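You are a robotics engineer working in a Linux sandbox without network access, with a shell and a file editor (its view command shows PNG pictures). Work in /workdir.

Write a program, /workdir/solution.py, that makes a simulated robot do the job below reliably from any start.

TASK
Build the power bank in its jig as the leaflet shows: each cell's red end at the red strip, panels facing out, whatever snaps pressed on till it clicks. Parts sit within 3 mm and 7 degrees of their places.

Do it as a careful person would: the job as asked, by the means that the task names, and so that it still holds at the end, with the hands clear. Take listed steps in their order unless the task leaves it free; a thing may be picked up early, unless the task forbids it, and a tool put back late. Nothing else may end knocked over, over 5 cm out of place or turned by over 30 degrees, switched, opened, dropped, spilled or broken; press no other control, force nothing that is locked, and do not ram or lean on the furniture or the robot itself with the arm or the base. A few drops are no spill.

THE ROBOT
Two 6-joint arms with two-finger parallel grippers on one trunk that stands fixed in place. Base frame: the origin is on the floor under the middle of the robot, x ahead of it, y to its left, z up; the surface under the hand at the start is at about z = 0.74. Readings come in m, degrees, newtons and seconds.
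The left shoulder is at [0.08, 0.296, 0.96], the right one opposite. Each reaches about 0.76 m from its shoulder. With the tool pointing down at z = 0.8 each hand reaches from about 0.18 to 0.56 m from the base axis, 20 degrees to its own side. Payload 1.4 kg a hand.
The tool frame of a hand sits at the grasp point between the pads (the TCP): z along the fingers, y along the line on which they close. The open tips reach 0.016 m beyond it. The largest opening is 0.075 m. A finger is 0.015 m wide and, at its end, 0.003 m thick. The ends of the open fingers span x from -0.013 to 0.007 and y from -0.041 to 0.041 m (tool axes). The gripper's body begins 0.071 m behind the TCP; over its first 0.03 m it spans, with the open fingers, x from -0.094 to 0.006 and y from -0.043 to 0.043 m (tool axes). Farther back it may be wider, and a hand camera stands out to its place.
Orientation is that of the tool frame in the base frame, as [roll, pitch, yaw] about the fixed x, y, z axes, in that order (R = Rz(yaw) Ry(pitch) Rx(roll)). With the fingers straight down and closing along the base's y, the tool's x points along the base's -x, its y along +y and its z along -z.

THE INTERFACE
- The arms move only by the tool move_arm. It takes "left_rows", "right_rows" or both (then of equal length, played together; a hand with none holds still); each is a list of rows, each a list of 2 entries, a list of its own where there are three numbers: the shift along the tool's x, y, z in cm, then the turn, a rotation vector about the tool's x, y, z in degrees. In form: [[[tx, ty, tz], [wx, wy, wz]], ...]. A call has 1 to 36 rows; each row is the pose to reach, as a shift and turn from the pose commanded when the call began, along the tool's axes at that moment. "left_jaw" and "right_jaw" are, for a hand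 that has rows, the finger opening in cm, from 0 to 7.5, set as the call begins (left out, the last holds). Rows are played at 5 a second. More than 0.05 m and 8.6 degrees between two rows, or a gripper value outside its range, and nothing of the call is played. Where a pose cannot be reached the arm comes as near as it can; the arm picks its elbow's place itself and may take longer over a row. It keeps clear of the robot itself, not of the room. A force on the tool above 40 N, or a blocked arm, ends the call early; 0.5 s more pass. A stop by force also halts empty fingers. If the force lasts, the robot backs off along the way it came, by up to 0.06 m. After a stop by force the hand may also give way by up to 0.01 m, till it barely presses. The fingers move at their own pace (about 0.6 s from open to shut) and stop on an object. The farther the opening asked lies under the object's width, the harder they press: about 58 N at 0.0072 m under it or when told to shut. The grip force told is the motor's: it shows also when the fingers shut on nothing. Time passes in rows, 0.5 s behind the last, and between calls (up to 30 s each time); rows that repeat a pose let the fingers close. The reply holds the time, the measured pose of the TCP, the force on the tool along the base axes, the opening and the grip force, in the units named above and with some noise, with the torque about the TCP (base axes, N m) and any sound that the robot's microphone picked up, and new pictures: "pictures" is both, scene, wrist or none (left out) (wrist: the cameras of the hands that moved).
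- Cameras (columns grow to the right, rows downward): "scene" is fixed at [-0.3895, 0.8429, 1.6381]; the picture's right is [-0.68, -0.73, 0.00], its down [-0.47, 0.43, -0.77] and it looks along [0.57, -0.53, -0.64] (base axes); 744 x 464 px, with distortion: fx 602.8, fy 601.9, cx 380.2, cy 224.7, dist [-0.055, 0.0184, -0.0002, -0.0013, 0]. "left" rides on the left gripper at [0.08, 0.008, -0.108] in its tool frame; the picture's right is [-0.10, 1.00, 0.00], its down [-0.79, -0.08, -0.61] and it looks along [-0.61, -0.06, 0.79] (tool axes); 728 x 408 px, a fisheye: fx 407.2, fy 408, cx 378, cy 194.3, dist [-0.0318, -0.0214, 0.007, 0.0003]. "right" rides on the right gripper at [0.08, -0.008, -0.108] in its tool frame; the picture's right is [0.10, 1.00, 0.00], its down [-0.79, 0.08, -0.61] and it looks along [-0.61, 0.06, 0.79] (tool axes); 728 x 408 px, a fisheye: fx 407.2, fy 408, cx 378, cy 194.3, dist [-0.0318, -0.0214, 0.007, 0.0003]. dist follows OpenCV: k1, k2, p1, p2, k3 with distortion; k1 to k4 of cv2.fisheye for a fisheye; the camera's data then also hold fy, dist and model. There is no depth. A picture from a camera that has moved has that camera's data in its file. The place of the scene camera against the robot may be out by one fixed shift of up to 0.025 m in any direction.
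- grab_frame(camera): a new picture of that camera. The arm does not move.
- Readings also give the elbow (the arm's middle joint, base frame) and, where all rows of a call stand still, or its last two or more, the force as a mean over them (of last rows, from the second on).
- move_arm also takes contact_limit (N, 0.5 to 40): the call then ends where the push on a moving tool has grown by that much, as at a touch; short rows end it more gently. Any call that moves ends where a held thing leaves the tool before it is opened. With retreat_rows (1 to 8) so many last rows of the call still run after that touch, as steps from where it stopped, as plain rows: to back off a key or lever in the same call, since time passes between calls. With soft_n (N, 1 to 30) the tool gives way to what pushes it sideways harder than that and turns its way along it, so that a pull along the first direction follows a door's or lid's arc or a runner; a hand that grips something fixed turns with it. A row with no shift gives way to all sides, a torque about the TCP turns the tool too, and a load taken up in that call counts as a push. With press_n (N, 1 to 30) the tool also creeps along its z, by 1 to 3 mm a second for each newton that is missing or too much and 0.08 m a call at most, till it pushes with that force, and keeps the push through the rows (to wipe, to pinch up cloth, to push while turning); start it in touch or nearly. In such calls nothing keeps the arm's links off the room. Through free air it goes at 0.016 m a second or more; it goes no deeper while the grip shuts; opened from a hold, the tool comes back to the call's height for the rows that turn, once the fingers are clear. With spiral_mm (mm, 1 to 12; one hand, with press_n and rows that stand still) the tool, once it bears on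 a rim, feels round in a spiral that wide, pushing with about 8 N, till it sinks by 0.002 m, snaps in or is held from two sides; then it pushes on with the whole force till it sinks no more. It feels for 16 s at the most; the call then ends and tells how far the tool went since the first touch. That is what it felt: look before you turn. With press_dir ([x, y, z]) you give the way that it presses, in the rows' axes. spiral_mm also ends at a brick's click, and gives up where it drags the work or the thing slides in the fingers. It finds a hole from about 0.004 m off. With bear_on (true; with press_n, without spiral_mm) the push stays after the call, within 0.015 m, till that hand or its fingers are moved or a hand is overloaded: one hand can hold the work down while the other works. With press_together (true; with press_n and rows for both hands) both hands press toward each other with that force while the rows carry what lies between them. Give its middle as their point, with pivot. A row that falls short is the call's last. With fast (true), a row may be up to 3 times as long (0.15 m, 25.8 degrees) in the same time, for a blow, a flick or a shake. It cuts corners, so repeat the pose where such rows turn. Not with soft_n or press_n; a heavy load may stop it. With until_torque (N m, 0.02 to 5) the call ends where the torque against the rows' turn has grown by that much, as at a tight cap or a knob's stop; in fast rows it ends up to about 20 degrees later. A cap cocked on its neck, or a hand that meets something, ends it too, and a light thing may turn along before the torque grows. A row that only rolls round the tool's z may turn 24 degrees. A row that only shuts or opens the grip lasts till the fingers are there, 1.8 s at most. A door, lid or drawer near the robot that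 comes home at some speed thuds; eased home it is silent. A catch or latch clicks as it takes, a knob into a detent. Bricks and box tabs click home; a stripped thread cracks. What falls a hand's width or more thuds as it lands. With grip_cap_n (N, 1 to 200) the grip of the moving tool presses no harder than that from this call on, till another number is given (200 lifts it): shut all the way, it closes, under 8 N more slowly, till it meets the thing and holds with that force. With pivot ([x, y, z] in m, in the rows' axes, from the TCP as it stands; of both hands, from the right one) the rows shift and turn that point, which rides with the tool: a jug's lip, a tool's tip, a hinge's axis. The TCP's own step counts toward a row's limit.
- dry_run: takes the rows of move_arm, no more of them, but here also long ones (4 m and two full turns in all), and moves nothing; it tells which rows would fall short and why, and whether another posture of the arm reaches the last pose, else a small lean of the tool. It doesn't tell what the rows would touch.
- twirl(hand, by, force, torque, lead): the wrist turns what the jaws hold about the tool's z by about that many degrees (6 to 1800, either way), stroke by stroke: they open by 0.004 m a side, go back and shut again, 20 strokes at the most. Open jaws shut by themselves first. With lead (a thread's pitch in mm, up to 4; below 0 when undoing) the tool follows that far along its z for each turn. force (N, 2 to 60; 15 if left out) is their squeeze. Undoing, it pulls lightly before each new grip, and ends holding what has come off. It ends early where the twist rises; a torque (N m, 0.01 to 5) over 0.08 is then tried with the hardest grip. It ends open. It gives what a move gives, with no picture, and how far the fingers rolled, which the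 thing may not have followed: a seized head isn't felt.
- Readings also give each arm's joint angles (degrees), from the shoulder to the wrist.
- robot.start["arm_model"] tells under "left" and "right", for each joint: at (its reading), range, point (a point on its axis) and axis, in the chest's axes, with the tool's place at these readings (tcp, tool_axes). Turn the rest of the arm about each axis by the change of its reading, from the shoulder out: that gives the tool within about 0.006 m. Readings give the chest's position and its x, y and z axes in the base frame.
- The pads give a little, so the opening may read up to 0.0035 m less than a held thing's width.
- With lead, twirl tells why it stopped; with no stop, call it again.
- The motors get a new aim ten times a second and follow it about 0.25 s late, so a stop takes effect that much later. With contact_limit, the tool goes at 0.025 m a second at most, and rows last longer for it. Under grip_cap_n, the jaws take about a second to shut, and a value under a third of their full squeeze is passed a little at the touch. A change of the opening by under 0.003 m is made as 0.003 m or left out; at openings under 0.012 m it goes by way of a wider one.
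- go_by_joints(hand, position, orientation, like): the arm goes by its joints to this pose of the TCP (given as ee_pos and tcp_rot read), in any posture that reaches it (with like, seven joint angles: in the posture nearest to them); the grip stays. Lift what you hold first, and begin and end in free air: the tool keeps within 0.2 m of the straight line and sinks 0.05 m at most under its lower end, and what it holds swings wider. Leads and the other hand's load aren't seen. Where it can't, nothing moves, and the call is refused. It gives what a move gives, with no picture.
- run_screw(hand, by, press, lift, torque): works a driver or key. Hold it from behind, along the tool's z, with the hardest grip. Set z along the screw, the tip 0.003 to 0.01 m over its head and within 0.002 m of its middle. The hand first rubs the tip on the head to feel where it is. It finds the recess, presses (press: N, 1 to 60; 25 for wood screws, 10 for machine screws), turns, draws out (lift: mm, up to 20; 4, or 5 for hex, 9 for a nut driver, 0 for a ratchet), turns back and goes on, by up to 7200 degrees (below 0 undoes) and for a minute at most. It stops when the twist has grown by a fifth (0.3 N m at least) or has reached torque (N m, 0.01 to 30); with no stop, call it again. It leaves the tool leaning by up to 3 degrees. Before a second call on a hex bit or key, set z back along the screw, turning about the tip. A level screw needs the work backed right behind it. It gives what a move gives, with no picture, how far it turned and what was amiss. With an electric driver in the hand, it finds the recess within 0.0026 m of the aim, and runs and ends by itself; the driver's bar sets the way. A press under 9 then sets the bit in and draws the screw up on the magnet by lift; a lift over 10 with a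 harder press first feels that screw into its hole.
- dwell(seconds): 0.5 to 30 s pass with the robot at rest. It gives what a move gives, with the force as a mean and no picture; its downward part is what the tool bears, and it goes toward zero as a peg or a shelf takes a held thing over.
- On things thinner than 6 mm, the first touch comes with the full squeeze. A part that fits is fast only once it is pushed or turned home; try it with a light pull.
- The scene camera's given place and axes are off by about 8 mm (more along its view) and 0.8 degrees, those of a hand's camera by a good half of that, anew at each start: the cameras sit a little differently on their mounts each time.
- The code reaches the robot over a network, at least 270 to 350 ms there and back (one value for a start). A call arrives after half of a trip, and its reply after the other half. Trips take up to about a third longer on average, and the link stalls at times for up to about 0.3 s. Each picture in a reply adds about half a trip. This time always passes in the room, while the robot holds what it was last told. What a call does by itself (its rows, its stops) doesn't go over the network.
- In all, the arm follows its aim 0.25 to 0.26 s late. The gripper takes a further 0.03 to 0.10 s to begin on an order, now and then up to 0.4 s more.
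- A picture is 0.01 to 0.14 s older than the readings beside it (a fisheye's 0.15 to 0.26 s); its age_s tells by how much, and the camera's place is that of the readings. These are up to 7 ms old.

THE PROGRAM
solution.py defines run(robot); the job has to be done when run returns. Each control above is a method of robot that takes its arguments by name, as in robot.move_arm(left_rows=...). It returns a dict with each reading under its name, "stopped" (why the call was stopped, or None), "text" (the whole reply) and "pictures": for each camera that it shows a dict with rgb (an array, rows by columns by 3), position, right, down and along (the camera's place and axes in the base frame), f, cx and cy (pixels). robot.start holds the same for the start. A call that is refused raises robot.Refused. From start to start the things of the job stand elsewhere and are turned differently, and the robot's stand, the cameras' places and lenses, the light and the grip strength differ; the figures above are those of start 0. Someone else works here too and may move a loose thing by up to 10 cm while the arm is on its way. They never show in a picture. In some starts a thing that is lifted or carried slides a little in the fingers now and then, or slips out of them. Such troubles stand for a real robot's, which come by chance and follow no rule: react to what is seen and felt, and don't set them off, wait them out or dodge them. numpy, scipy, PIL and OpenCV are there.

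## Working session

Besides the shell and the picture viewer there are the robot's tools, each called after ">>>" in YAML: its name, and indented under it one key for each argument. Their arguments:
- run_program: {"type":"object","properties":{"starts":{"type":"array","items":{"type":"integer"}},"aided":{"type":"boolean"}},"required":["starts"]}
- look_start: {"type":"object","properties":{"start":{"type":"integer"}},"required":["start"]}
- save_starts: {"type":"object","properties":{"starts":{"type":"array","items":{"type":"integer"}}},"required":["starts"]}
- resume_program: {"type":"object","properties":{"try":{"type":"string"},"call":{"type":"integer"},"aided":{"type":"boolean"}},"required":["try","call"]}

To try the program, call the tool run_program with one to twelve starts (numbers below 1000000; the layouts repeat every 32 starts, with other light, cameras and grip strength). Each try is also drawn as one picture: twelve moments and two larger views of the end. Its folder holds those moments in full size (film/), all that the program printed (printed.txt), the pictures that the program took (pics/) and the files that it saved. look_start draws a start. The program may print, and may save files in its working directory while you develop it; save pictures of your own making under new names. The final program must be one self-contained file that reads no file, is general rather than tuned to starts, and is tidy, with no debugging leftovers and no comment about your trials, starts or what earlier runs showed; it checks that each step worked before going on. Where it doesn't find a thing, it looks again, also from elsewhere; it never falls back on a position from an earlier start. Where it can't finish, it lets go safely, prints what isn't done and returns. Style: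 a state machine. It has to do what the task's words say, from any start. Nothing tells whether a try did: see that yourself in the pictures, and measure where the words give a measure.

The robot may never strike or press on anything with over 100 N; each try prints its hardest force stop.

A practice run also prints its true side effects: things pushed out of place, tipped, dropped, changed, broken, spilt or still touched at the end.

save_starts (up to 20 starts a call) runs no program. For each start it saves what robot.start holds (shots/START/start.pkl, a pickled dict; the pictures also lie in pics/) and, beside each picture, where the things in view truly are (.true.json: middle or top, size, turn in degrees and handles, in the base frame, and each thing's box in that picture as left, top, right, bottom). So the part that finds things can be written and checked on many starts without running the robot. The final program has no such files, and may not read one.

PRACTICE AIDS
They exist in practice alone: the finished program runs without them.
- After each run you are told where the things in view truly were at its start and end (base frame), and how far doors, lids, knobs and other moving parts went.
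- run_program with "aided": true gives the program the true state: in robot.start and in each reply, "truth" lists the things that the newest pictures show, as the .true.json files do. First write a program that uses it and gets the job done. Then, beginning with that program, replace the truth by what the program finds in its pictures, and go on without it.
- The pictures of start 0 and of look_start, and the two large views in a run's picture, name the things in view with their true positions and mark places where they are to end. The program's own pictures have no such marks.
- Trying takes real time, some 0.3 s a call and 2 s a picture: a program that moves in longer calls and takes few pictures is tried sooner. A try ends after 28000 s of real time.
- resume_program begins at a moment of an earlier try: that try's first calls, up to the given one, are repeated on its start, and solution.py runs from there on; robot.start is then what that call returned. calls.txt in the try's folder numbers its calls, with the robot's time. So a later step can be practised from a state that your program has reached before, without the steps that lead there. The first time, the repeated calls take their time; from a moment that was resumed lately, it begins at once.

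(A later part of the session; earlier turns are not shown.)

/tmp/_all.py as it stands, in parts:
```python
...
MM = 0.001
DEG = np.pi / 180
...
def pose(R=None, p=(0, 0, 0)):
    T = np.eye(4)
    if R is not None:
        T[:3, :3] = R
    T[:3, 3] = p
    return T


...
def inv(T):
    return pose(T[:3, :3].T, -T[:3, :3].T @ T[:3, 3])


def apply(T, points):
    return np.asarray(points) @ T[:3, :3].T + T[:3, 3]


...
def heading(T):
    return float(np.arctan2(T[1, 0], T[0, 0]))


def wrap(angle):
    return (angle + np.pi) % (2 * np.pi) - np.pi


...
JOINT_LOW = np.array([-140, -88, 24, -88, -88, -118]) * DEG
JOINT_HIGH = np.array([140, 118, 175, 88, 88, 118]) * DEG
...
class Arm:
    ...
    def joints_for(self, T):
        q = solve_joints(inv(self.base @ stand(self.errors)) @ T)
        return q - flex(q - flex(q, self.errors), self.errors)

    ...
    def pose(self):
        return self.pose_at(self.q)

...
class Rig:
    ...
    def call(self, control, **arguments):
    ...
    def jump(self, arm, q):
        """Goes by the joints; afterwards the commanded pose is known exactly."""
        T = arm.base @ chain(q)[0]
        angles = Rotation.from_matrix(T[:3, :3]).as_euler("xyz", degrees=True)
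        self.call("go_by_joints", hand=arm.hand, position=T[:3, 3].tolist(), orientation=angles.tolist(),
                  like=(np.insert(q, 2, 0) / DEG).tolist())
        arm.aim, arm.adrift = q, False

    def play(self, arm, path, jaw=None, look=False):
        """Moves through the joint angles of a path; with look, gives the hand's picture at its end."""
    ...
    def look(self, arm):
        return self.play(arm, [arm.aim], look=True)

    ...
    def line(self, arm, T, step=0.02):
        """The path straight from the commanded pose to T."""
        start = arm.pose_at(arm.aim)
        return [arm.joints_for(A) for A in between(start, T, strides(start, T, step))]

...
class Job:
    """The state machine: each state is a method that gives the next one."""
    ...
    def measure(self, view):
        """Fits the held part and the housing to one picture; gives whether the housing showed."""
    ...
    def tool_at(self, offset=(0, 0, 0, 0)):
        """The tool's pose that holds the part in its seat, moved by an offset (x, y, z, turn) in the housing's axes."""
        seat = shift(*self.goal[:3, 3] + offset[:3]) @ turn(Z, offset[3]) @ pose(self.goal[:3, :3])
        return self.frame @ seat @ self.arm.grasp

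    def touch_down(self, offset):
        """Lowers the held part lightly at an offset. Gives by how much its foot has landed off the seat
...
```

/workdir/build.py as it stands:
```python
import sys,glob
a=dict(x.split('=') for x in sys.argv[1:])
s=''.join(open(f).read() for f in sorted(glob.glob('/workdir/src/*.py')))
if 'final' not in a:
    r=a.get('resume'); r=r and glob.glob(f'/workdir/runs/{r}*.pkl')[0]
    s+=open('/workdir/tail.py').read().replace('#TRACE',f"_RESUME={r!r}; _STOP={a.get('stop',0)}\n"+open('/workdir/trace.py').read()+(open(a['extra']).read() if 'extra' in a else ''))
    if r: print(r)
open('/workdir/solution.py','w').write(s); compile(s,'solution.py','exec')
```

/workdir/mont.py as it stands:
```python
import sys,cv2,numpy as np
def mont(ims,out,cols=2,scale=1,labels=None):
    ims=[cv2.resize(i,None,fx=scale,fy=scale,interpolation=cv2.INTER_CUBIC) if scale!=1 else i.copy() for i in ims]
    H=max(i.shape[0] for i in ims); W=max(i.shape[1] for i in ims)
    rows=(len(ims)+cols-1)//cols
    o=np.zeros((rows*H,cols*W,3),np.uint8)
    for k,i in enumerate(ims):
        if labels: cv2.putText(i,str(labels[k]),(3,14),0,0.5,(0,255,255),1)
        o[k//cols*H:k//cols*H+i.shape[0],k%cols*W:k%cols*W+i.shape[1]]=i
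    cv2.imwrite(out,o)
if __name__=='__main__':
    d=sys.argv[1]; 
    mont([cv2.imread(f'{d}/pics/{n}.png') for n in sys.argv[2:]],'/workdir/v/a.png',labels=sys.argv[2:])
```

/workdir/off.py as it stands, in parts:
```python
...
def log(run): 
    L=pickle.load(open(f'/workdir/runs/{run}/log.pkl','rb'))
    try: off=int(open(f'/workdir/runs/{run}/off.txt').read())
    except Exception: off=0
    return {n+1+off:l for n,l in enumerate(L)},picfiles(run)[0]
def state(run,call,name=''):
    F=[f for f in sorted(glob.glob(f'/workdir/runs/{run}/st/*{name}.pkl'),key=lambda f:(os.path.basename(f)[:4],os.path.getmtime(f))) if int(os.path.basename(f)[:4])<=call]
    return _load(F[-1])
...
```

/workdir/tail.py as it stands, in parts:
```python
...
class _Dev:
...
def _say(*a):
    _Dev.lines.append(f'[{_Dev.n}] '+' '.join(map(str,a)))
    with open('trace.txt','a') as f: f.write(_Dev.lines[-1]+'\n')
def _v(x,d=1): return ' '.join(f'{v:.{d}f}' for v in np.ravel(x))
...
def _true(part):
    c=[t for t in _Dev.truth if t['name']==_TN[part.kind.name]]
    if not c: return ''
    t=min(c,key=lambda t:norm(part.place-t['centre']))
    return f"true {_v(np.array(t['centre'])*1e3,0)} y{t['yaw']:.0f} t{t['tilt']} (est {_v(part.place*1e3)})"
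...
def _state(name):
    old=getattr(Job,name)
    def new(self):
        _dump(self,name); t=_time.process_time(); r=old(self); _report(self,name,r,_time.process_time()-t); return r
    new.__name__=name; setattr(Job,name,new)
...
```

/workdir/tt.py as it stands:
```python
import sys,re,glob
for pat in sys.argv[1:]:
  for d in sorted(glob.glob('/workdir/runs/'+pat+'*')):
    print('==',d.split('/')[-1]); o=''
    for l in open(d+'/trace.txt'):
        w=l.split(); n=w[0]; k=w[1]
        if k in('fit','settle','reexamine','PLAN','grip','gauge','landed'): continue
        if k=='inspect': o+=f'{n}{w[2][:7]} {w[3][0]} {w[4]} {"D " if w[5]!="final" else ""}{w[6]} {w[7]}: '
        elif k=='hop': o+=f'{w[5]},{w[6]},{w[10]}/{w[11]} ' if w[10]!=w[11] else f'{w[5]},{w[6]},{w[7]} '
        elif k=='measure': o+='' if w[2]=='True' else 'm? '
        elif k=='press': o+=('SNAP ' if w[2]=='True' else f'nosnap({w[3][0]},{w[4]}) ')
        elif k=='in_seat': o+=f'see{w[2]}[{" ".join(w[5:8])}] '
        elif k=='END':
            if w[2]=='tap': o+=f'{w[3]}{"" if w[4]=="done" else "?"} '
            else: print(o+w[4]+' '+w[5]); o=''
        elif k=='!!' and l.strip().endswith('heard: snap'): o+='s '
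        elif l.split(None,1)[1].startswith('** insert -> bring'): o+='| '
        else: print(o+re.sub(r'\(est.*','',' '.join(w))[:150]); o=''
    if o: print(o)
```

```bash
cd /workdir && python3 tt.py 021_start11 021_start15 021_start21 | grep -v "^\[[0-9]*\]cell . c[0-9.]* r[-0-9]* p[-0-9]*: [-0-9.,]* open" | sed 's/s SNAP cell/S/g' | cut -c1-230 | awk '!/search -> plan/' | head -120
```

```text
== 021_start11
[14] overview 469.6 90.0 740.0 trays 2 missing [] 44s
[15]red_str l c1.2 r-15 p0: 1.4,-1.1,6.1/6.2 0.7,0.9,3.2/3.1 0.9,-1.0,3.0/2.4 1.2,-0.5,2.8/2.2 see0.70[-0.1 0.0 0.2] done t=121
[38]black_s l c0.6 r-5 p0: 1.0,5.9,7.1/7.2 -0.1,-0.4,7.0/6.3 1.2,1.2,7.0/6.8 0.5,0.8,6.9/6.7 -1.1,-1.3,7.1/6.4 0.4,0.4,7.1/6.6 0.7,-1.1,6.4/5.9 | 0.9,5.8,7.0/7.7 -0.2,0.8,6.8/7.2 -0.5,-1.0,6.4/5.8 -1.7,0.1,6.6/5.8 -1.0,-0.0,6.4/5.
[106] ** put_aside -> bring setbacks 2.5 true 436 113 767 y90 t1 
0.4,4.9,8.1/6.4 2.6,0.6,2.0/1.8 see0.45[-0.2 0.5 0.7] done t=336
[188]cell l c0.7 r1 p-1: [200] !! stopped in row 6 (left hand): the held thing left the tool; the commanded pose is now the measured one
[200] ** HALTED stopped in row 6 (left hand): the held thing left the tool; the commanded pose is now the measured one
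[201] ** recover -> search setbacks 2.0
S S S S S S [284]circuit r c0.8 r0 p7: 39.4,-35.2,7.8/4.6 39.0,-35.8,7.6/4.9 38.3,-36.2,7.7/5.2 39.1,-35.9,7.3/4.8 38.1,-37.3,7.1/4.6 39.1,-36.3,6.8/4.7 38.9,-36.8,6.7/4.6 | 38.5,-36.0,6.6/3.6 38.3,-36.3,6.5/3.5 38.5,-36.1,6.1/3.4
[331] ** inspect -> search setbacks 3.0
[335]circuit r c0.8 r0 p36: 23.6,-22.5,7.3/2.6 24.7,-22.8,6.1/1.3 22.0,-23.5,6.4/1.9 22.0,-23.4,6.3/2.0 23.4,-22.1,6.1/1.7 21.7,-23.1,5.8/1.7 21.6,-23.0,5.7/1.7 | 9.0,-10.0,4.5/2.7 13.8,-16.1,4.8/2.0 15.8,-17.4,5.1/2.0 18.1,-19.4,
[406] ** put_aside -> put_down setbacks 5.5 true 435 -29 765 y-90 t3 
[413]circuit l c0.7 r0 p7: 4.8,1.6,4.7/4.9 -0.3,-2.3,4.4/4.1 3.3,-0.2,4.3/4.7 1.1,1.2,4.8/5.1 -2.0,-1.9,4.4/4.3 -0.5,0.5,-0.5/-0.4 see0.60[-0.3 -0.7 -0.3] done t=1143
[438]display r c0.6 r0 p15: -1.3,0.2,-0.0 -2.1,1.0,0.6 -1.3,-0.9,0.3 -0.6,0.2,0.2 s SNAP done t=1212
[461]lamp_pa l c0.6 r-10 p14: -5.4,0.7,5.6/5.9 -4.0,2.3,5.3/5.4 -4.0,1.8,5.4/5.2 -0.9,6.6,9.8/10.7 -0.0,2.3,10.8/11.0 1.5,5.0,9.8/10.7 1.7,1.2,0.5/0.8 see0.84[0.5 -1.2 1.7] done t=1281
[486]port_pa r c0.3 r0 p7: 4.3,-2.8,10.1/9.9 0.1,-0.1,4.6/5.0 see0.48[1.3 -0.2 0.8] done t=1332
[510]bar r c1.2 r0 p28: -3.5,6.5,3.4/1.3 -1.1,0.1,4.2/2.8 -1.5,0.3,4.3/3.2 0.5,0.2,4.3/2.9 0.2,-0.6,4.1/3.0 -0.9,-0.2,3.9/2.5 -2.5,0.3,3.8/2.7 | 0.1,4.6,3.9/3.5 1.7,0.0,1.8/1.1 open t=1412
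[539]bar r c2.2 r-5 p35: m? -2.3,5.5,2.6/0.8 -1.2,-1.1,0.7/-0.6 open t=1457
s SNAP bar s SNAP bar [576]lid l c1.6 r20 p13: m? m? 0.8,-0.4,-0.2 s SNAP done t=1541
[599]button r c3.2 r0 p45: [609] ** take -> plan setbacks 1.0 true 723 -289 745 y-173 t0 
[610]button r c3.1 r0 p45: [619] ** take -> plan setbacks 2.0 true 742 -294 745 y-161 t0 
[620] ** inspect -> plan setbacks 3.0 true 742 -294 745 y-161 t0 
[620] ** plan -> search setbacks 4.0
[621] ** plan -> search setbacks 5.0
[622] ** plan -> search setbacks 6.0
[623] ** plan -> search setbacks 7.0
[624] ** plan -> search setbacks 8.0
[625] ** plan -> search setbacks 9.0
[627] ** inspect -> plan setbacks 10.0 true 742 -294 745 y-161 t0 
[627] ** plan -> give_up setbacks 11.0
[627] ** give_up -> finish setbacks 11.0
== 021_start15
[14] overview 469.8 40.4 740.0 trays 2 missing [] 40s
[15]red_str l c1.0 r10 p0: -0.2,-6.3,9.4/9.3 1.5,-0.6,8.5/8.9 1.1,0.0,8.6/8.8 -0.3,-0.6,10.0/9.9 0.3,1.1,8.5/9.0 -0.7,-2.3,10.3/9.5 0.3,2.2,8.3/8.4 | 0.0,-5.4,8.9/8.2 0.6,-1.0,0.6/-0.4 see0.71[0.0 0.5 0.2] done t=136
[48]black_s l c0.6 r0 p0: -0.3,5.8,10.8/10.7 -4.5,-0.1,10.0/7.2 -2.5,-0.0,9.7/8.1 -1.2,2.2,12.0/11.3 -1.0,-0.5,9.4/8.8 0.8,-1.1,9.7/9.3 1.0,-1.2,9.8/9.3 | 0.1,4.1,9.9/10.7 -2.0,-0.9,7.4/7.0 -1.6,-0.9,7.4/6.8 -0.3,0.3,6.6/6.5 see0.
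[129]cell l c0.7 r-1 p-1: 2.8,2.0,14.2 0.9,1.9,5.5 open t=349
[170]cell l c3.8 D r1 p7: [186] ** inspect -> search setbacks 1.5
[189]cell l c0.8 r0 p6: 1.1,3.7,14.7 -0.5,0.5,5.3 open t=487
S S S S S S [247]circuit r c0.6 r0 p0: 5.7,-0.6,4.1/3.9 0.4,2.8,4.1/4.6 1.4,1.2,3.5 -0.5,2.9,4.0/4.4 -0.1,0.6,3.2/3.5 1.3,0.9,3.4/3.6 -0.6,0.8,3.0/3.3 | 3.9,-2.8,4.9/4.7 -0.8,1.0,-0.7/-0.4 see0.43[-0.3 0.4 0.2] done t=632
[281]display r c7.2 D r0 p38: [295]display r c4.9 D r0 p-43: [313]display r c2.7 r0 p-37: -0.3,2.2,1.5 0.6,1.7,0.7 0.4,1.8,1.1 0.8,2.0,1.3 0.4,1.4,1.0 1.3,-0.1,0.6 | -4.0,3.0,3.6 -3.4,2.7,3.7 -2.4,1.6,3.6 -1.6,0.9,3.4 -2.3,-0.4,4.
nosnap(r,p6) [367] ** tap -> check setbacks 3.0 true 472 -30 764 y-90 t90 
see0.27[0.0 0.0 0.0] see0.27[0.0 0.0 0.0] [369] ** check -> plan setbacks 4.0 true 472 -30 764 y-90 t90 
[371] ** inspect -> search setbacks 5.0
[412] ** plan -> search setbacks 6.0
[454] ** plan -> search setbacks 7.0
[496] ** plan -> search setbacks 8.0
[538] ** plan -> search setbacks 9.0
[580] ** plan -> search setbacks 10.0
[622] ** plan -> give_up setbacks 11.0
[622] ** give_up -> finish setbacks 11.0
== 021_start21
[14] overview 519.2 90.1 740.0 trays 2 missing [] 51s
[15]red_str l c1.1 r10 p-7: -0.4,-7.8,10.1/9.0 0.9,0.8,1.5/1.0 see0.55[0.7 -0.1 3.3] done t=113
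[37]black_s l c0.6 r5 p0: 1.2,6.8,7.5/8.3 -1.9,0.6,7.5/6.7 -2.1,-0.0,7.4/6.9 0.4,0.5,8.7/8.5 -0.0,0.2,7.4/7.1 0.9,2.2,8.1/8.6 0.1,0.8,7.7/8.0 | -0.9,5.5,7.9/8.1 1.4,0.1,2.3/2.5 see0.69[-0.6 0.4 0.2] done t=187
[71]cell l c0.8 r0 p-1: -1.3,-2.9,15.2 1.2,0.8,5.0 open t=230
[86]cell l c0.8 r0 p-1: -1.4,-3.1,14.7 -0.6,1.4,4.7 open t=266
[103]cell l c3.2 r-9 p0: -0.5,-3.0,14.1 0.5,0.4,4.5 open t=307
[121]cell l c3.8 D r1 p9: [134]cell l c0.8 r0 p6: -0.0,0.4,4.3 open t=377
[150]cell l c3.9 D r-6 p3: [167]cell l c0.8 r0 p7: -0.2,-0.0,4.4 open t=452
[185]cell l c5.1 D r-1 p0: [202]cell l c1.0 r0 p13: 0.9,0.1,5.7 open t=520
S S S S S S [258]circuit r c1.9 r0 p-14: 2.0,0.9,-1.0/-0.7 1.0,-0.4,-1.4 -0.1,0.5,2.6/2.5 1.0,0.1,-1.1/-1.2 1.9,0.4,-1.0/-1.1 1.5,-0.3,-0.9/-0.6 1.0,-0.5,-1.2/-1.1 | 0.0,0.1,-0.3/-0.1 0.4,0.4,-0.9 0.9,-0.2,-0.7/-0.5 1.4,-1.2,-0.8/
[320] ** put_aside -> put_down setbacks 2.5 true 526 12 772 y-83 t3 
[329] ** inspect -> search setbacks 4.0
[332]circuit l c1.3 r0 p21: 5.7,4.8,4.6/5.4 0.0,-0.3,-1.1/-0.9 see0.61[0.3 -0.2 -0.0] done t=854
[351]display r c6.7 D r0 p38: [371]display r c6.5 D r0 p-30: [388]display l c5.4 D r0 p15: [406]display r c6.5 D r0 p-30: [419]display l c5.0 D r0 p0: [435]display r c6.5 D r0 p-30: [449]display l c0.8 r0 p15: [466] !! stopped in 
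[466] ** HALTED stopped in row 3 (left hand): the force on the tool passed its limit at 51 N (the readings are from after the stop); the commanded pos
[467] ** recover -> bring setbacks 4.0 true 470 28 766 y96 t12 
[470] !! stopped in row 7 (left hand): the force on the tool passed its limit at 40 N (the readings are from after the stop); the commanded pose is no
[470] ** HALTED stopped in row 7 (left hand): the force on the tool passed its limit at 40 N (the readings are from after the stop); the commanded pos
[471] ** recover -> put_aside setbacks 5.0 true 464 41 759 y94 t15 
[471] ** put_aside -> put_down setbacks 5.0 true 464 41 759 y94 t15 
[472] !! stopped in row 3 (left hand): the force on the tool passed its limit at 46 N (the readings are from after the stop); the commanded pose is no
[472] ** HALTED stopped in row 3 (left hand): the force on the tool passed its limit at 46 N (the readings are from after the stop); the commanded pos
[473] ** recover -> put_aside setbacks 6.0 true 463 40 757 y100 t16 
[473] ** put_aside -> put_down setbacks 6.0 true 463 40 757 y100 t16 
[481]display l c1.0 r0 p14: -0.1,0.3,0.9 s SNAP done t=1302
[498]lamp_pa l c1.0 r-10 p21: -2.1,6.3,11.7/13.5 0.1,3.6,11.8/13.5 0.7,2.9,11.9/13.6 0.5,1.2,11.6/13.5 -0.9,-3.2,12.3/13.2 -1.0,-3.5,12.0/12.8 -1.1,-3.7,12.0/12.6 | -2.0,3.9,12.3/13.3 0.5,3.5,12.4/13.5 0.4,4.7,11.8/13.5 -0.7,2.2,1
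[537]port_pa r c0.9 r0 p21: 4.7,-1.0,11.6/11.9 -0.6,3.7,10.9/12.1 2.8,-2.2,11.7/11.8 1.0,3.5,10.4/11.6 1.2,-0.2,12.0/12.7 0.2,-1.0,11.9/12.5 -2.0,1.3,10.8/11.8 | 3.0,-2.9,12.1/12.0 0.6,-0.3,8.5/8.8 -1.6,-1.3,10.1/10.5 -2.0,1.0,11.
[577]bar r c4.1 r0 p35: m? 5.7,-24.4,-5.1/-2.4 6.8,-25.1,-5.9/-2.8 7.2,-26.0,-5.6/-2.9 8.0,-24.7,-5.4/-3.4 [594] !! heard: pop
8.0,-24.1,-4.6/-3.7 9.1,-22.4,-4.2/-3.8 7.3,-20.9,-0.9/-2.3 | 17.7,-49.9,-38.4/-24.4 18.7,-48.6,-35.1/-24.8 25.9,-49.0,-35.3/-24.7 27.5,-46.9,-34.3/-22.7 32.0,-49.4,-37.4/-23.4 34.4,-50.1,-38.5/-22.9 36.5,-50.3,-40.2/-22.9 | 29.6,
[621] ** HALTED stopped in row 11 (right hand): the force on the tool passed its limit at 40 N (the readings are from after the stop); the commanded p
[622] ** recover -> put_aside setbacks 2.5 true 447 68 746 y-90 t13 
[622] ** put_aside -> put_down setbacks 2.5 true 447 68 746 y-90 t13 
[631]bar l c0.7 r0 p0: -0.3,4.8,4.9/5.2 -1.4,0.3,5.5/5.2 -0.4,2.0,5.2/4.9 -0.8,0.7,5.5/4.9 -1.3,-0.4,5.8/4.8 0.3,0.7,5.6/4.7 -2.0,-0.6,6.2/5.3 | 0.1,4.1,4.9/5.5 -1.6,-0.1,5.1/5.2 -0.8,0.6,5.5/5.6 -0.1,-0.1,5.2/5.3 0.7,1.5,5.3/5.4 
[694] ** put_aside -> put_down setbacks 5.5 true 507 104 774 y-90 t2 
[700]bar l c3.2 r0 p21: 2.5,7.2,3.0/3.4 0.6,1.3,2.7/3.4 1.8,-0.9,2.6/2.9 1.0,-1.1,2.5/2.9 1.2,-1.6,2.5/2.8 1.1,-0.5,2.5/2.9 -0.0,0.6,2.4/2.8 | -0.3,4.9,2.6/3.2 -0.5,-1.2,0.2/0.4 open t=1909
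[729]bar r c4.8 D r0 p0: [740] ** take -> plan setbacks 1.0 true 577 -275 758 y-95 t0 
[741]bar r c4.9 D r-5 p0: [752] ** plan -> search setbacks 2.5
[755]bar l c1.7 r0 p0: 0.5,7.2,3.4/4.0 -0.6,-0.1,2.8/2.9 0.4,-0.5,2.7/3.1 -0.1,0.7,0.4/1.1 open t=2037
s SNAP bar s SNAP bar nosnap(l,p0) cell [805] !! stopped in row 9 (left hand): the arm was blocked (hand on something outside); the commanded pose is now the measured one
[805] ** HALTED stopped in row 9 (left hand): the arm was blocked (hand on something outside); the commanded pose is now the measured one
nosnap(l,p-1) cell [814] !! stopped in row 9 (left hand): the arm was blocked (hand on something outside); the commanded pose is now the measured one
[814] ** HALTED stopped in row 9 (left hand): the arm was blocked (hand on something outside); the commanded pose is now the measured one
nosnap(l,p0) cell nosnap(l,p1) cell nosnap(l,p5) cell [841] !! stopped in row 9 (left hand): the arm was blocked (hand on something outside); the commanded pose is now the measured one
[841] ** HALTED stopped in row 9 (left hand): the arm was blocked (hand on something outside); the commanded pose is now the measured one
nosnap(l,p5) cell nosnap(l,p1) cell S [862]lid l c8.5 r-45 p0: m? m? 4.7,2.9,24.3 4.1,-0.2,20.8 1.3,-0.1,21.2 0.7,-1.7,20.8 1.1,-0.3,21.0 0.9,0.1,20.8 | m? m? 3.5,3.1,24.7 4.0,0.4,24.6 4.4,6.5,13.8 0.4,-5.4,12.9 -0.6,-3.4,12.7 -0.
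[934] ** put_aside -> put_down setbacks 2.5 true 507 88 814 y-89 t87 
[942] ** inspect -> search setbacks 4.0
[944] !! right hand out of reach, approached as far as the arm can: row 9 (row 9: the arm would meet the robot's body; short by 0.004 m and 10.0 degre
[944] ** HALTED a pose is out of reach
[949]lid l c0.1 r0 p-7: m? m? 0.5,-0.2,-0.4 s SNAP done t=2533
[975]button l c0.3 r0 p0: 2.7,1.8,3.3 0.4,0.0,-0.1/-0.0 open t=2586
s SNAP button 
```

```bash
cd /workdir && ls ex bak; grep -l spiral ex/* bak/* runs/*/calls.txt 2>/dev/null | head; grep -n "^\[28[4-9]\]\|^\[29[0-6]\]" runs/021_start11/trace.txt | cut -c1-170
```

```text
bak:
src_016

ex:
base.py
body.py
e1.py
e2.py
e3.py
e4.py
e5.py
e6.py
f1.py
f2.py
f3.py
f4.py
late.py
365:[284]     fit tray 0.59 n418 d -0.8 2.1 0.4 0.0 -0.2 0.1
366:[284]   reexamine 0.55 0.74 d -0.0 0.9 -0.6 0.4 -0.4 0.1 
367:[284] inspect circuit_board right c0.8 final r0 p7 at 10 0 15 open 42.4 true 459 -215 761 y-90 t0 (est 457.1 -214.5 760.6) 1s
368:[287]   settle -0.6 0.8 -0.4 bias -2.1 1.6 -2.6
369:[288]   settle -0.0 0.2 0.1 bias -2.1 1.8 -2.5
370:[289]   grip 0.0 -> 32.5 F 53.9
371:[290]     fit part 0.32 n310 d -0.8 0.0 2.0 -0.1 7.7 0.0
372:[290]    gauge d -0.8 0.0 2.0 -0.1 7.7 0.0 true 459 -216 803 y-90 t7 (est 456.9 -216.1 803.2)
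373:[291]     fit part 0.15 n304 d -2.7 0.1 2.9 -0.1 3.8 0.1
374:[291]     fit part 0.34 n271 d -0.4 0.0 2.7 -0.0 13.4 0.0
375:[291]    gauge d 0.0 0.0 -0.0 -0.0 -0.0 -0.0 
376:[291]     fit housing 0.51 n269 d -1.3 0.1 -1.0 0.0 -0.2 0.0
377:[291]   measure True 35.4 -35.3 6.3 -6.5 -5.9 -0.2 true 436 -26 766 y-91 t6 (est 434.3 -24.8 763.9)
378:[294]   settle 34.7 36.8 4.4 bias 8.0 8.0 8.0
379:[295]     fit part 0.30 n284 d 0.3 0.1 3.2 -0.2 13.1 -0.1
380:[295]     fit part 0.32 n266 d -0.1 0.1 3.2 -0.1 15.1 -0.0
381:[295]    gauge d 0.9 0.1 1.3 -0.1 5.4 -0.1 
382:[295]     fit housing 0.52 n272 d -0.4 0.5 -1.0 0.0 -0.2 -0.0
383:[295]   measure True 37.0 -34.8 7.2 -5.8 -1.5 -0.5 true 436 -27 765 y-91 t5 (est 435.1 -27.0 764.7)
384:[296]   hop 4.0 0.0 -> 39.4 -35.2 6.2 0.3 ends 7.8 4.6 F [-0.9, 0.7, 14.7]
```

```bash
cd /workdir && cat > t.py <<'EOF'
from off import *
def rows(run,calls):
    L,P=log(run)
    for c in calls:
        name,k,r=L[c]; h='left' if 'left_rows' in k or k.get('hand')=='left' else 'right'
        print(c,name[:4],h[0],len(k.get(h+'_rows',[])),'pos',V(np.array(r[h+'_ee_pos'])*1e3,0),'rot',V(r[h+'_tcp_rot'],0),'q',V(np.delete(r[h+'_joint angles'],2),0),'F',V(r[h+'_contact_force'],0),'t',r['t'])
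rows('021_start11',range(283,293))
j=state('021_start11',296,'insert'); a=j.arm; print('aim',V(a.aim/DEG,0),'q',V(a.q/DEG,0))
j=state('021_start11',290,'bring'); a=j.arm; print('aim',V(a.aim/DEG,0),'q',V(a.q/DEG,0))
print(V(JOINT_LOW/DEG,0),V(JOINT_HIGH/DEG,0))
rows('021_start21',range(584,594))
j=state('021_start21',593,'insert'); a=j.arm; print('aim',V(a.aim/DEG,0),'q',V(a.q/DEG,0))
EOF
python3 t.py; python3 show.py s=0.7 cols=2 021_start11:290,291 021_start21:584,590 
```

```text
283 move l 29 pos 217 528 970 rot 177 2 -145 q -52 8 98 71 92 -16 F 1 1 0 t 703.7
284 move r 22 pos 456 -229 822 rot 178 6 -92 q 13 38 89 53 83 -75 F -2 -0 -0 t 709.4
285 move r 5 pos 460 -228 802 rot 178 7 -92 q 13 41 90 49 83 -75 F 1 -1 1 t 712.7
286 move r 4 pos 460 -228 790 rot 178 7 -92 q 13 42 91 47 83 -75 F 0 -0 2 t 714.4
287 move r 1 pos 458 -227 788 rot 178 7 -91 q 14 42 92 47 83 -75 F 0 -1 1 t 715.5
288 move r 5 pos 457 -227 773 rot 178 7 -91 q 14 43 93 44 83 -75 F -0 -0 2 t 717.4
289 move r 1 pos 458 -227 773 rot 178 7 -92 q 14 43 93 44 83 -75 F 1 -0 2 t 718.7
290 move r 10 pos 458 -229 814 rot 178 6 -92 q 13 39 89 52 83 -75 F -1 -0 -0 t 721.6
291 move r 19 pos 437 -35 782 rot 172 -8 -91 q 39 81 20 90 91 -49 F 1 2 8 t 726.6
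292 move r 21 pos 440 -35 783 rot 174 -8 -91 q 40 80 23 87 92 -49 F 2 3 10 t 732.5
aim 40 83 24 86 0 -49 q 40 80 22 88 2 -49
aim 14 39 89 52 -7 -75 q 13 39 89 52 -7 -75
-140 -88 24 -88 -88 -118 140 118 175 88 88 118
584 move r 10 pos 520 -311 809 rot 177 36 -96 q -9 54 65 66 55 -97 F -5 2 -1 t 1494.6
585 move r 21 pos 499 58 786 rot 174 32 -91 q 34 78 24 63 61 -53 F -1 -1 2 t 1499.8
586 move r 12 pos 497 58 778 rot 172 33 -92 q 34 81 20 66 59 -53 F 2 0 7 t 1504.2
587 move r 1 pos 504 62 788 rot 174 34 -91 q 34 78 25 61 59 -53 F 1 1 6 t 1505.1
588 move r 1 pos 499 59 781 rot 173 34 -92 q 34 78 26 62 59 -53 F -7 -4 4 t 1506.1
589 move r 1 pos 499 59 781 rot 173 34 -92 q 34 78 26 62 59 -53 F -7 -5 4 t 1507.1
590 move r 13 pos 493 58 780 rot 170 34 -93 q 34 79 24 64 58 -52 F -2 -3 13 t 1511.6
591 move r 16 pos 492 57 779 rot 170 33 -94 q 33 80 22 65 57 -52 F -1 -2 14 t 1515.7
592 move r 16 pos 491 56 779 rot 169 33 -94 q 33 79 24 64 57 -52 F -1 -1 15 t 1519.9
593 move r 16 pos 492 56 779 rot 169 34 -94 q 33 80 22 65 57 -52 F -1 -2 14 t 1524.0
aim 33 82 24 65 -30 -53 q 34 78 25 62 -31 -53
```

View /workdir/v/a.png

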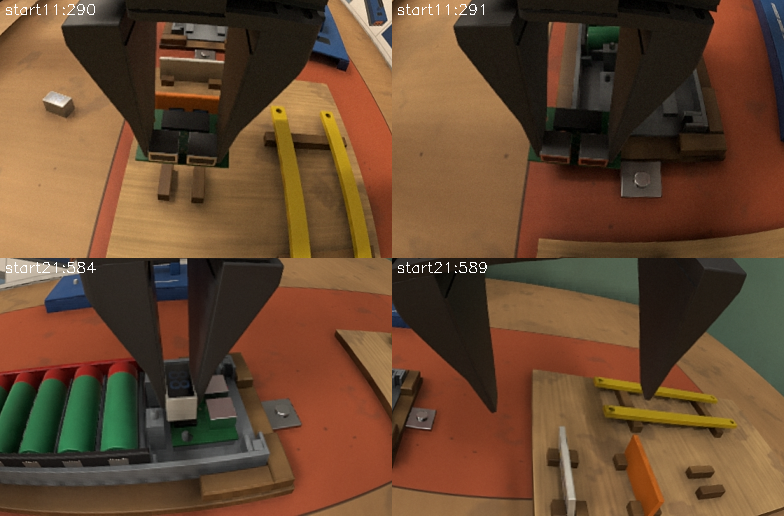

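```bash
cd /workdir && cat src/e_kinematics.py | head -60; cat > ex/sp1.py <<'EOF'
def _landing(j):
    arm,kind=j.arm,j.kind; held=inv(j.frame)@arm.held
    pts=kind.shape.bounds[0]*Z+np.vstack([0*Z,kind.ends])@j.goal[:3,:3]; m=apply(held,pts)-apply(j.goal,pts)
    return f"{_v(m[0]*1e3)} yaw {wrap(heading(held)-heading(j.goal))/DEG:.1f} ends {_v(m[1:,2]*1e3)}"
def _spiral(j,press,width,n=2):
    arm=j.arm; t=_Dev.last['t']
    r=j.rig.call('move_arm',**{arm.hand+'_rows':[[[0,0,0],[0,0,0]]]*n},press_n=press,spiral_mm=width,press_dir=(-arm.pose[2,:3]).tolist(),pictures='none')
    _say('  SPIRAL',press,width,'->',_landing(j),f"dt {r['t']-t:.1f}",'F',r[arm.hand+'_contact_force'],'stopped',r['stopped'])
def insert(j):
    arm,rig,g=j.arm,j.rig,j.kind.guides
    for off,w in (((2,-1.5),4),((-2,1.5),4),((0,2),3),((0,0),3)):
        o=np.r_[np.array(off)*MM,0,0]
        l,h=j.touch_down(o)
        _spiral(j,8,w)
        if j.clicked: return j.release
        q=arm.q; arm.aim=q
        rig.look(arm); _say('   still',_landing(j),_true(j.part))
        if off==(0,0): break
        rig.play(arm,rig.line(arm,j.tool_at((0,0,g.entry+14*MM,0)),5*MM)*1+[arm.joints_for(j.tool_at((0,0,g.entry+14*MM,0)))]*2); _say('   lifted to',(g.entry+14*MM)*1e3,':',_landing(j))
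        rig.jump(arm,arm.aim); _say('   jumped',_landing(j)); arm.bias=np.zeros(3)
        j.measure(rig.look(arm))
    arm.adrift=True
    if g.snap=='held': _spiral(j,25,3); arm.aim=arm.q
    return j.release
Job.insert=insert; _state('insert')
def _setup(job):
    job.steps=job.steps[:1]+job.steps[8:11]+job.steps[12:13]+job.steps[14:]
    job.steps=[s for s in job.steps]
_STOP=5
EOF
python3 build.py extra=ex/sp1.py
```

```text
# ---------------------------------------------------------------- the arms' geometry

SHOULDER, UPPER_ARM, FOREARM, ELBOW_OFFSET, WRIST, HAND, TCP_OFFSET = 0.02, 0.264, 0.245, 0.06, 0.074, 0.1663, 0.0443
JOINT_LOW = np.array([-140, -88, 24, -88, -88, -118]) * DEG
JOINT_HIGH = np.array([140, 118, 175, 88, 88, 118]) * DEG
STIFFNESS = np.array([80, 78, 78, 11, 10, 10.0])
LINKS = [(Z, SHOULDER * X), (Y, UPPER_ARM * Z), (Y, FOREARM * Z - ELBOW_OFFSET * X), (Y, WRIST * Z), (X, 0 * Z),
         (Z, TCP_OFFSET * X + HAND * Z)]
LINK_WEIGHTS = np.array([0, 14.7, 9.8, 4.4, 3.9, 6.9])
DOWN = np.diag([-1.0, 1, -1])


def pointing(yaw, pitch=0.0, roll=0.0):
    """A tool's orientation (degrees): fingers down and camera toward the robot, then leant outward and turned."""
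    return rot(Z * yaw * DEG) @ rot(-Y * pitch * DEG) @ rot(X * roll * DEG) @ DOWN


def chain(q):
    """The tool's pose, and each joint's place and axis, as seen from the arm's base."""
    R, p, places, axes = np.eye(3), np.zeros(3), [], []
    for (axis, link), angle in zip(LINKS, q):
        places.append(p)
        axes.append(R @ axis)
        R = R @ rot(axis * angle)
        p = p + R @ link
    return pose(R, p), np.array(places), np.array(axes)


def gravity_torques(q):
    T, places, axes = chain(q)
    centres = np.vstack([(places[:4] + places[1:5]) / 2, places[5] + 0.02 * T[:3, 2], places[5] + T[:3, :3] @ [0.02, 0, 0.06]])
    moments = np.cumsum((centres * LINK_WEIGHTS[:, None])[::-1], 0)[::-1] - places * np.cumsum(LINK_WEIGHTS[::-1])[::-1, None]
    return axes[:, 1] * moments[:, 0] - axes[:, 0] * moments[:, 1]


def solve_joints(T):
    """Joint angles for one pose or an array of them; beyond reach the elbow's angle falls below its range."""
    R = T[..., :3, :3]
    wrist = T[..., :3, 3] - R @ LINKS[5][1]
    swing = np.arctan2(wrist[..., 1], wrist[..., 0])
    c, s = np.cos(swing)[..., None], np.sin(swing)[..., None]
    outward, sideways, upward = c * R[..., 0, :] + s * R[..., 1, :], c * R[..., 1, :] - s * R[..., 0, :], R[..., 2, :]
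    lean = -np.arcsin(sideways[..., 2].clip(-1, 1))
    slope = np.arctan2(outward[..., 2], upward[..., 2]) % (2 * np.pi)
    spin = np.arctan2(sideways[..., 0], sideways[..., 1])
    out = np.hypot(wrist[..., 0], wrist[..., 1]) - SHOULDER - WRIST * np.sin(slope)
    rise = wrist[..., 2] - WRIST * np.cos(slope)
    forearm = np.hypot(FOREARM, ELBOW_OFFSET)
    bend = np.arccos(((out ** 2 + rise ** 2 - UPPER_ARM ** 2 - forearm ** 2) / (2 * UPPER_ARM * forearm)).clip(-1, 1))
    shoulder = np.arctan2(out, rise) - np.arctan2(forearm * np.sin(bend), UPPER_ARM + forearm * np.cos(bend))
    elbow = bend + np.arctan2(ELBOW_OFFSET, FOREARM)
    return np.stack([swing, shoulder, elbow, slope - shoulder - elbow, lean, spin], -1)


def leeway(q):
    """How far the joints are from their limits."""
    return np.minimum(q - JOINT_LOW, JOINT_HIGH - q).min(-1)
```

>>> run_program:
  starts: [3,16,15]
  aided: true

```text
start 3: the program ran to its end; ended at 1416 s after 412 calls; force stops 0; side effects: none; picture: runs/022_start3/film.png
truly, at the start (base frame, m): black contact strip middle [0.483, 0.3, 0.757], turned -90.0 degrees; red contact strip middle [0.529, 0.3, 0.757], turned -90.0 degrees; white lamp panel middle [0.448, -0.23, 0.76], turned -96.0 degrees; orange port panel middle [0.443, -0.28, 0.76], turned -96.0 degrees; green circuit board middle [0.436, -0.344, 0.761], turned -96.0 degrees; green cell middle [0.35, 0.509, 0.749], turned -149.0 degrees; green cell middle [0.306, 0.373, 0.749], turned 71.0 degrees; green cell middle [0.409, 0.324, 0.758], turned -90.0 degrees; green cell middle [0.364, 0.251, 0.756], turned -100.0 degrees; green cell middle [0.409, 0.228, 0.758], turned -90.0 degrees; green cell middle [0.433, 0.177, 0.76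], turned 136.0 degrees; charge display middle [0.301, -0.354, 0.747], turned 71.0 degrees; yellow cell bar middle [0.51, -0.357, 0.758], turned -96.0 degrees; yellow cell bar middle [0.558, -0.362, 0.758], turned -96.0 degrees; power bank lid middle [0.591, -0.005, 0.762], turned -90.0 degrees; red lamp button middle [0.53, -0.159, 0.745], turned -11.0 degrees
truly, at the end (base frame, m): black contact strip middle [0.483, 0.3, 0.757], turned -90.0 degrees; red contact strip middle [0.456, 0.007, 0.758], turned -90.0 degrees; white lamp panel middle [0.43, 0.116, 0.752], turned -55.0 degrees; orange port panel middle [0.443, -0.28, 0.76], turned -96.0 degrees; green circuit board middle [0.421, -0.09, 0.758], turned -90.0 degrees; green cell middle [0.35, 0.509, 0.749], turned -149.0 degrees; green cell middle [0.306, 0.373, 0.749], turned 71.0 degrees; green cell middle [0.409, 0.324, 0.758], turned -90.0 degrees; green cell middle [0.364, 0.251, 0.756], turned -100.0 degrees; green cell middle [0.409, 0.228, 0.758], turned -90.0 degrees; green cell middle [0.433, 0.177, 0.76], turned 136.0 degrees; charge display middle [0.421, -0.081, 0.764], turned 89.0 degrees; yellow cell bar middle [0.51, -0.357, 0.758], turned -96.0 degrees; yellow cell bar middle [0.558, -0.362, 0.758], turned -96.0 degrees; power bank lid middle [0.591, -0.005, 0.762], turned -90.0 degrees; red lamp button middle [0.53, -0.159, 0.745], turned -11.0 degrees
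Not done: lamp panel, bar, lid, button

start 16: the program ran to its end; ended at 1742 s after 366 calls; force stops 0; side effects: none; picture: runs/022_start16/film.png
truly, at the start (base frame, m): black contact strip middle [0.534, 0.298, 0.757], turned -88.0 degrees; red contact strip middle [0.58, 0.299, 0.757], turned -88.0 degrees; white lamp panel middle [0.394, -0.198, 0.76], turned -78.0 degrees; orange port panel middle [0.405, -0.247, 0.76], turned -78.0 degrees; green circuit board middle [0.418, -0.31, 0.761], turned -78.0 degrees; green cell middle [0.226, 0.366, 0.749], turned 65.0 degrees; green cell middle [0.458, 0.368, 0.758], turned -88.0 degrees; green cell middle [0.519, 0.302, 0.757], turned -6.0 degrees; green cell middle [0.402, 0.271, 0.754], turned -90.0 degrees; green cell middle [0.486, 0.198, 0.757], turned -107.0 degrees; green cell middle [0.314, 0.162, 0.749], turned -92.0 degrees; charge display middle [0.422, -0.473, 0.747], turned -49.0 degrees; yellow cell bar middle [0.493, -0.3, 0.758], turned -78.0 degrees; yellow cell bar middle [0.54, -0.289, 0.758], turned -78.0 degrees; power bank lid middle [0.578, -0.01, 0.762], turned -82.0 degrees; red lamp button middle [0.228, -0.404, 0.745], turned 31.0 degrees
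truly, at the end (base frame, m): black contact strip middle [0.534, 0.298, 0.757], turned -88.0 degrees; red contact strip middle [0.456, 0.007, 0.758], turned 90.0 degrees; white lamp panel middle [0.393, -0.198, 0.76], turned -78.0 degrees; orange port panel middle [0.405, -0.273, 0.754], turned -77.0 degrees; green circuit board middle [0.42, -0.091, 0.758], turned -92.0 degrees; green cell middle [0.226, 0.366, 0.749], turned 65.0 degrees; green cell middle [0.457, 0.368, 0.758], turned -88.0 degrees; green cell middle [0.517, 0.303, 0.757], turned -6.0 degrees; green cell middle [0.402, 0.271, 0.754], turned -90.0 degrees; green cell middle [0.486, 0.198, 0.757], turned -107.0 degrees; green cell middle [0.314, 0.162, 0.749], turned -92.0 degrees; charge display middle [0.399, -0.086, 0.764], turned -117.0 degrees; yellow cell bar middle [0.492, -0.299, 0.758], turned -78.0 degrees; yellow cell bar middle [0.539, -0.289, 0.758], turned -78.0 degrees; power bank lid middle [0.578, -0.01, 0.762], turned -82.0 degrees; red lamp button middle [0.228, -0.404, 0.745], turned 31.0 degrees
Not done: display, lamp panel, bar, lid, button

start 15: the program ran to its end; ended at 1472 s after 418 calls; force stops 0; side effects: none; picture: runs/022_start15/film.png
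truly, at the start (base frame, m): black contact strip middle [0.594, 0.387, 0.757], turned -95.0 degrees; red contact strip middle [0.64, 0.383, 0.757], turned -95.0 degrees; white lamp panel middle [0.471, -0.195, 0.76], turned -88.0 degrees; orange port panel middle [0.473, -0.245, 0.76], turned -88.0 degrees; green circuit board middle [0.475, -0.31, 0.761], turned -88.0 degrees; green cell middle [0.538, 0.551, 0.754], turned 13.0 degrees; green cell middle [0.454, 0.595, 0.749], turned 109.0 degrees; green cell middle [0.523, 0.418, 0.758], turned -95.0 degrees; green cell middle [0.289, 0.295, 0.749], turned -24.0 degrees; green cell middle [0.455, 0.315, 0.754], turned 65.0 degrees; green cell middle [0.44, 0.279, 0.753], turned -79.0 degrees; charge display middle [0.653, -0.073, 0.747], turned 32.0 degrees; yellow cell bar middle [0.55, -0.312, 0.758], turned -88.0 degrees; yellow cell bar middle [0.598, -0.311, 0.758], turned -88.0 degrees; power bank lid middle [0.635, 0.082, 0.762], turned -93.0 degrees; red lamp button middle [0.368, -0.008, 0.745], turned 106.0 degrees
truly, at the end (base frame, m): black contact strip middle [0.595, 0.387, 0.757], turned -95.0 degrees; red contact strip middle [0.507, 0.058, 0.758], turned -90.0 degrees; white lamp panel middle [0.476, 0.142, 0.767], turned -89.0 degrees; orange port panel middle [0.469, -0.243, 0.76], turned -88.0 degrees; green circuit board middle [0.472, -0.04, 0.758], turned -89.0 degrees; green cell middle [0.539, 0.551, 0.754], turned 13.0 degrees; green cell middle [0.454, 0.595, 0.749], turned 109.0 degrees; green cell middle [0.523, 0.418, 0.758], turned -95.0 degrees; green cell middle [0.289, 0.295, 0.749], turned -24.0 degrees; green cell middle [0.455, 0.315, 0.754], turned 65.0 degrees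; green cell middle [0.44, 0.279, 0.753], turned -79.0 degrees; charge display middle [0.472, -0.031, 0.764], turned 91.0 degrees; yellow cell bar middle [0.546, -0.31, 0.758], turned -88.0 degrees; yellow cell bar middle [0.594, -0.309, 0.758], turned -88.0 degrees; power bank lid middle [0.635, 0.082, 0.762], turned -93.0 degrees; red lamp button middle [0.368, -0.008, 0.745], turned 106.0 degrees
Not done: lamp panel, bar, lid, button
```

```bash
cd /workdir; grep -v "fit \|settle\|reexam\|PLAN\|grip \|gauge\|measure" runs/022_start3/trace.txt | cut -c1-250 | head -62
```

```text
[14] overview 419.1 -10.4 740.0 trays 2 missing [] 23s
[15] inspect red_strip left c0.5 final r0 p0 at 0 0 17 open 17.3 true 529 300 757 y-90 t0 (est 528.9 299.6 757.0) 1s
[26]   hop 2.0 -1.5 -> 2.2 -0.4 7.3 -0.0 ends 7.0 7.6 F [0.6, 0.0, 3.5]
[27]    !! the left tool went since the first touch: [0.0001, -0.0001, -0.0044]
[27]   SPIRAL 8 4 -> 2.6 -0.0 0.6 yaw 0.1 ends 0.8 0.5 dt 17.8 F [1.8, -1.6, 10.9] stopped None
[28]    still 2.5 -0.0 0.7 yaw 0.1 ends 0.8 0.5 true 458 5 762 y-90 t4 (est 453.8 7.2 775.4)
[29]    lifted to 25.0 : 0.8 0.2 2.9 yaw 0.1 ends 2.8 2.9
[30]    jumped -2.3 -1.8 17.8 yaw 0.1 ends 18.7 16.9
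[32]   hop -2.0 1.5 -> -1.2 1.3 2.2 -0.2 ends 2.5 1.9 F [-2.9, 2.4, 2.2]
[33]    !! the left tool went since the first touch: [-0.0003, 0.0, -0.0012]
[33]   SPIRAL 8 4 -> -1.4 1.4 -1.5 yaw 0.3 ends -0.3 -2.6 dt 18.2 F [-6.9, 6.5, 11.2] stopped None
[34]    still -0.4 0.9 -0.9 yaw 0.3 ends 0.3 -2.0 true 458 7 761 y-90 t4 (est 453.8 8.2 777.3)
[35]    lifted to 25.0 : 0.4 -1.7 1.2 yaw -0.3 ends 1.5 0.9
[36]    jumped -2.9 -0.1 19.5 yaw -0.0 ends 20.4 18.6
[38]   hop 0.0 2.0 -> -0.6 2.9 11.6 -0.0 ends 12.0 11.1 F [-4.2, 4.8, 5.1]
[39]    !! the left tool went since the first touch: [-0.0002, -0.0002, -0.0038]
[39]   SPIRAL 8 3 -> 1.5 1.6 6.1 yaw -0.3 ends 5.4 6.8 dt 17.7 F [-0.5, 2.0, 11.6] stopped None
[40]    still 0.6 2.4 6.3 yaw -0.2 ends 5.6 7.0 true 460 5 769 y-90 t5 (est 454.8 7.8 778.5)
[41]    lifted to 25.0 : -0.3 -0.0 7.9 yaw 0.1 ends 7.7 8.2
[42]    jumped -3.4 -1.9 18.1 yaw 0.2 ends 18.8 17.4
[44]   hop 0.0 0.0 -> -2.2 0.6 3.2 0.3 ends 3.0 3.4 F [6.0, -6.3, -1.0]
[45]    !! the left tool went since the first touch: [0.0004, -0.0001, -0.0003]
[45]   SPIRAL 8 3 -> -1.1 0.1 -0.2 yaw 0.4 ends -1.1 0.6 dt 18.0 F [2.3, -1.9, 10.0] stopped None
[46]    still -0.8 -0.1 -0.6 yaw 0.3 ends -1.3 0.1 true 458 7 761 y-90 t4 (est 452.3 8.6 775.9)
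[52]   in_seat 0.63 0.44 d -0.7 -0.0 1.8 0.9 1.4 -0.1 true 456 9 758 y-90 t0 (est 452.7 8.3 759.1)
[52] END check red_strip done t=197
[54] inspect circuit_board right c0.6 final r0 p0 at 9 0 14 open 42.4 true 436 -344 761 y-96 t0 (est 435.2 -344.3 760.6) 1s
[66]   hop 2.0 -1.5 -> 1.6 -0.5 3.9 0.0 ends 3.9 3.9 F [-0.9, -0.1, 5.1]
[67]    !! the right tool went since the first touch: [0.0004, -0.0003, 0.0]
[67]   SPIRAL 8 4 -> 0.1 -0.7 3.2 yaw 1.0 ends 1.8 4.6 dt 17.4 F [-3.2, -1.4, 9.8] stopped None
[68]    still 0.1 -0.4 3.3 yaw 0.9 ends 1.9 4.8 true 422 -92 764 y-89 t3 (est 418.5 -90.9 766.1)
[69]    lifted to 18.3 : 4.4 -4.0 4.0 yaw -0.5 ends 4.2 3.7
[70]    jumped 3.7 -3.1 10.6 yaw -0.2 ends 10.8 10.4
[72]   hop -2.0 1.5 -> -1.2 3.5 2.9 -0.2 ends 2.6 3.2 F [-0.4, -0.2, 4.0]
[73]    !! the right tool went since the first touch: [0.0004, -0.0001, 0.0002]
[73]   SPIRAL 8 4 -> -0.3 5.1 2.9 yaw 0.7 ends 1.5 4.2 dt 17.5 F [0.6, 1.8, 11.4] stopped None
[74]    still -0.3 5.1 2.9 yaw 0.8 ends 1.5 4.2 true 426 -90 764 y-89 t3 (est 417.8 -94.3 768.5)
[75]    lifted to 18.3 : 1.9 -1.6 -1.4 yaw -0.2 ends -1.2 -1.6
[76]    jumped 1.8 -1.7 12.0 yaw -0.1 ends 12.2 11.8
[78]   hop 0.0 2.0 -> -1.8 2.8 -1.6 -0.2 ends -1.8 -1.4 F [0.1, 1.0, 1.4]
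[79]    !! the right tool went since the first touch: [0.0001, 0.0, -0.0001]
[79]   SPIRAL 8 3 -> -1.4 3.0 -2.6 yaw -0.5 ends -3.0 -2.3 dt 17.7 F [-3.2, -1.1, 10.5] stopped None
[80]    still -1.4 3.1 -2.6 yaw -0.5 ends -3.0 -2.3 true 424 -90 758 y-90 t0 (est 418.3 -91.8 770.5)
[81]    lifted to 18.3 : -1.2 2.8 -1.7 yaw 0.2 ends -2.0 -1.4
[82]    jumped -0.2 -0.8 12.9 yaw 0.2 ends 13.0 12.8
[84]   hop 0.0 0.0 -> -1.7 0.9 -1.7 0.3 ends -1.8 -1.6 F [-0.3, 0.6, 2.8]
[85]    !! the right tool went since the first touch: [0.0005, 0.0003, 0.0003]
[85]   SPIRAL 8 3 -> -2.2 2.0 -2.3 yaw 0.4 ends -2.9 -1.7 dt 17.7 F [0.4, 3.4, 9.8] stopped None
[86]    still -2.3 1.8 -2.3 yaw 0.4 ends -2.9 -1.7 true 422 -91 758 y-89 t1 (est 418.7 -91.9 770.9)
[92]   in_seat 0.43 0.75 d -0.3 -0.3 -0.3 -0.5 -0.8 1.0 true 421 -91 758 y-89 t0 (est 419.5 -91.1 757.7)
[92] END check circuit_board done t=344
[93] inspect display right c0.5 final r0 p8 at 1 -0 15 open 41.0 true 301 -354 747 y71 t0 (est 300.8 -354.5 747.1) 1s
[105]   hop 2.0 -1.5 -> 1.3 -1.2 0.3 -0.0 ends 0.3 0.3 F [0.6, 0.9, 6.5]
[106]    !! the right tool went since the first touch: [0.0001, -0.0002, 0.0]
[106]   SPIRAL 8 4 -> 1.5 -0.3 -0.3 yaw 0.4 ends -1.7 1.2 dt 17.2 F [0.2, 1.5, 11.9] stopped None
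[107]    still 1.4 -0.4 -0.3 yaw 0.4 ends -1.7 1.2 true 421 -83 766 y90 t7 (est 420.1 -82.2 770.9)
[108]    lifted to 14.0 : 2.2 -1.7 0.4 yaw 0.5 ends 0.5 0.2
[109]    jumped 0.6 -0.3 7.0 yaw 0.2 ends 7.1 7.0
[111]   hop -2.0 1.5 -> -2.3 2.0 -0.2 0.0 ends -0.2 -0.2 F [-0.7, -0.7, 5.3]
[112]    !! the right tool went since the first touch: [0.0001, -0.0003, -0.0002]
[112]   SPIRAL 8 4 -> -0.6 3.8 -0.7 yaw 0.1 ends -1.1 -0.3 dt 17.5 F [-2.5, -0.8, 9.6] stopped None
[113]    still -0.5 3.8 -0.7 yaw 0.1 ends -1.1 -0.3 true 424 -81 765 y90 t2 (est 419.6 -82.8 772.5)
```

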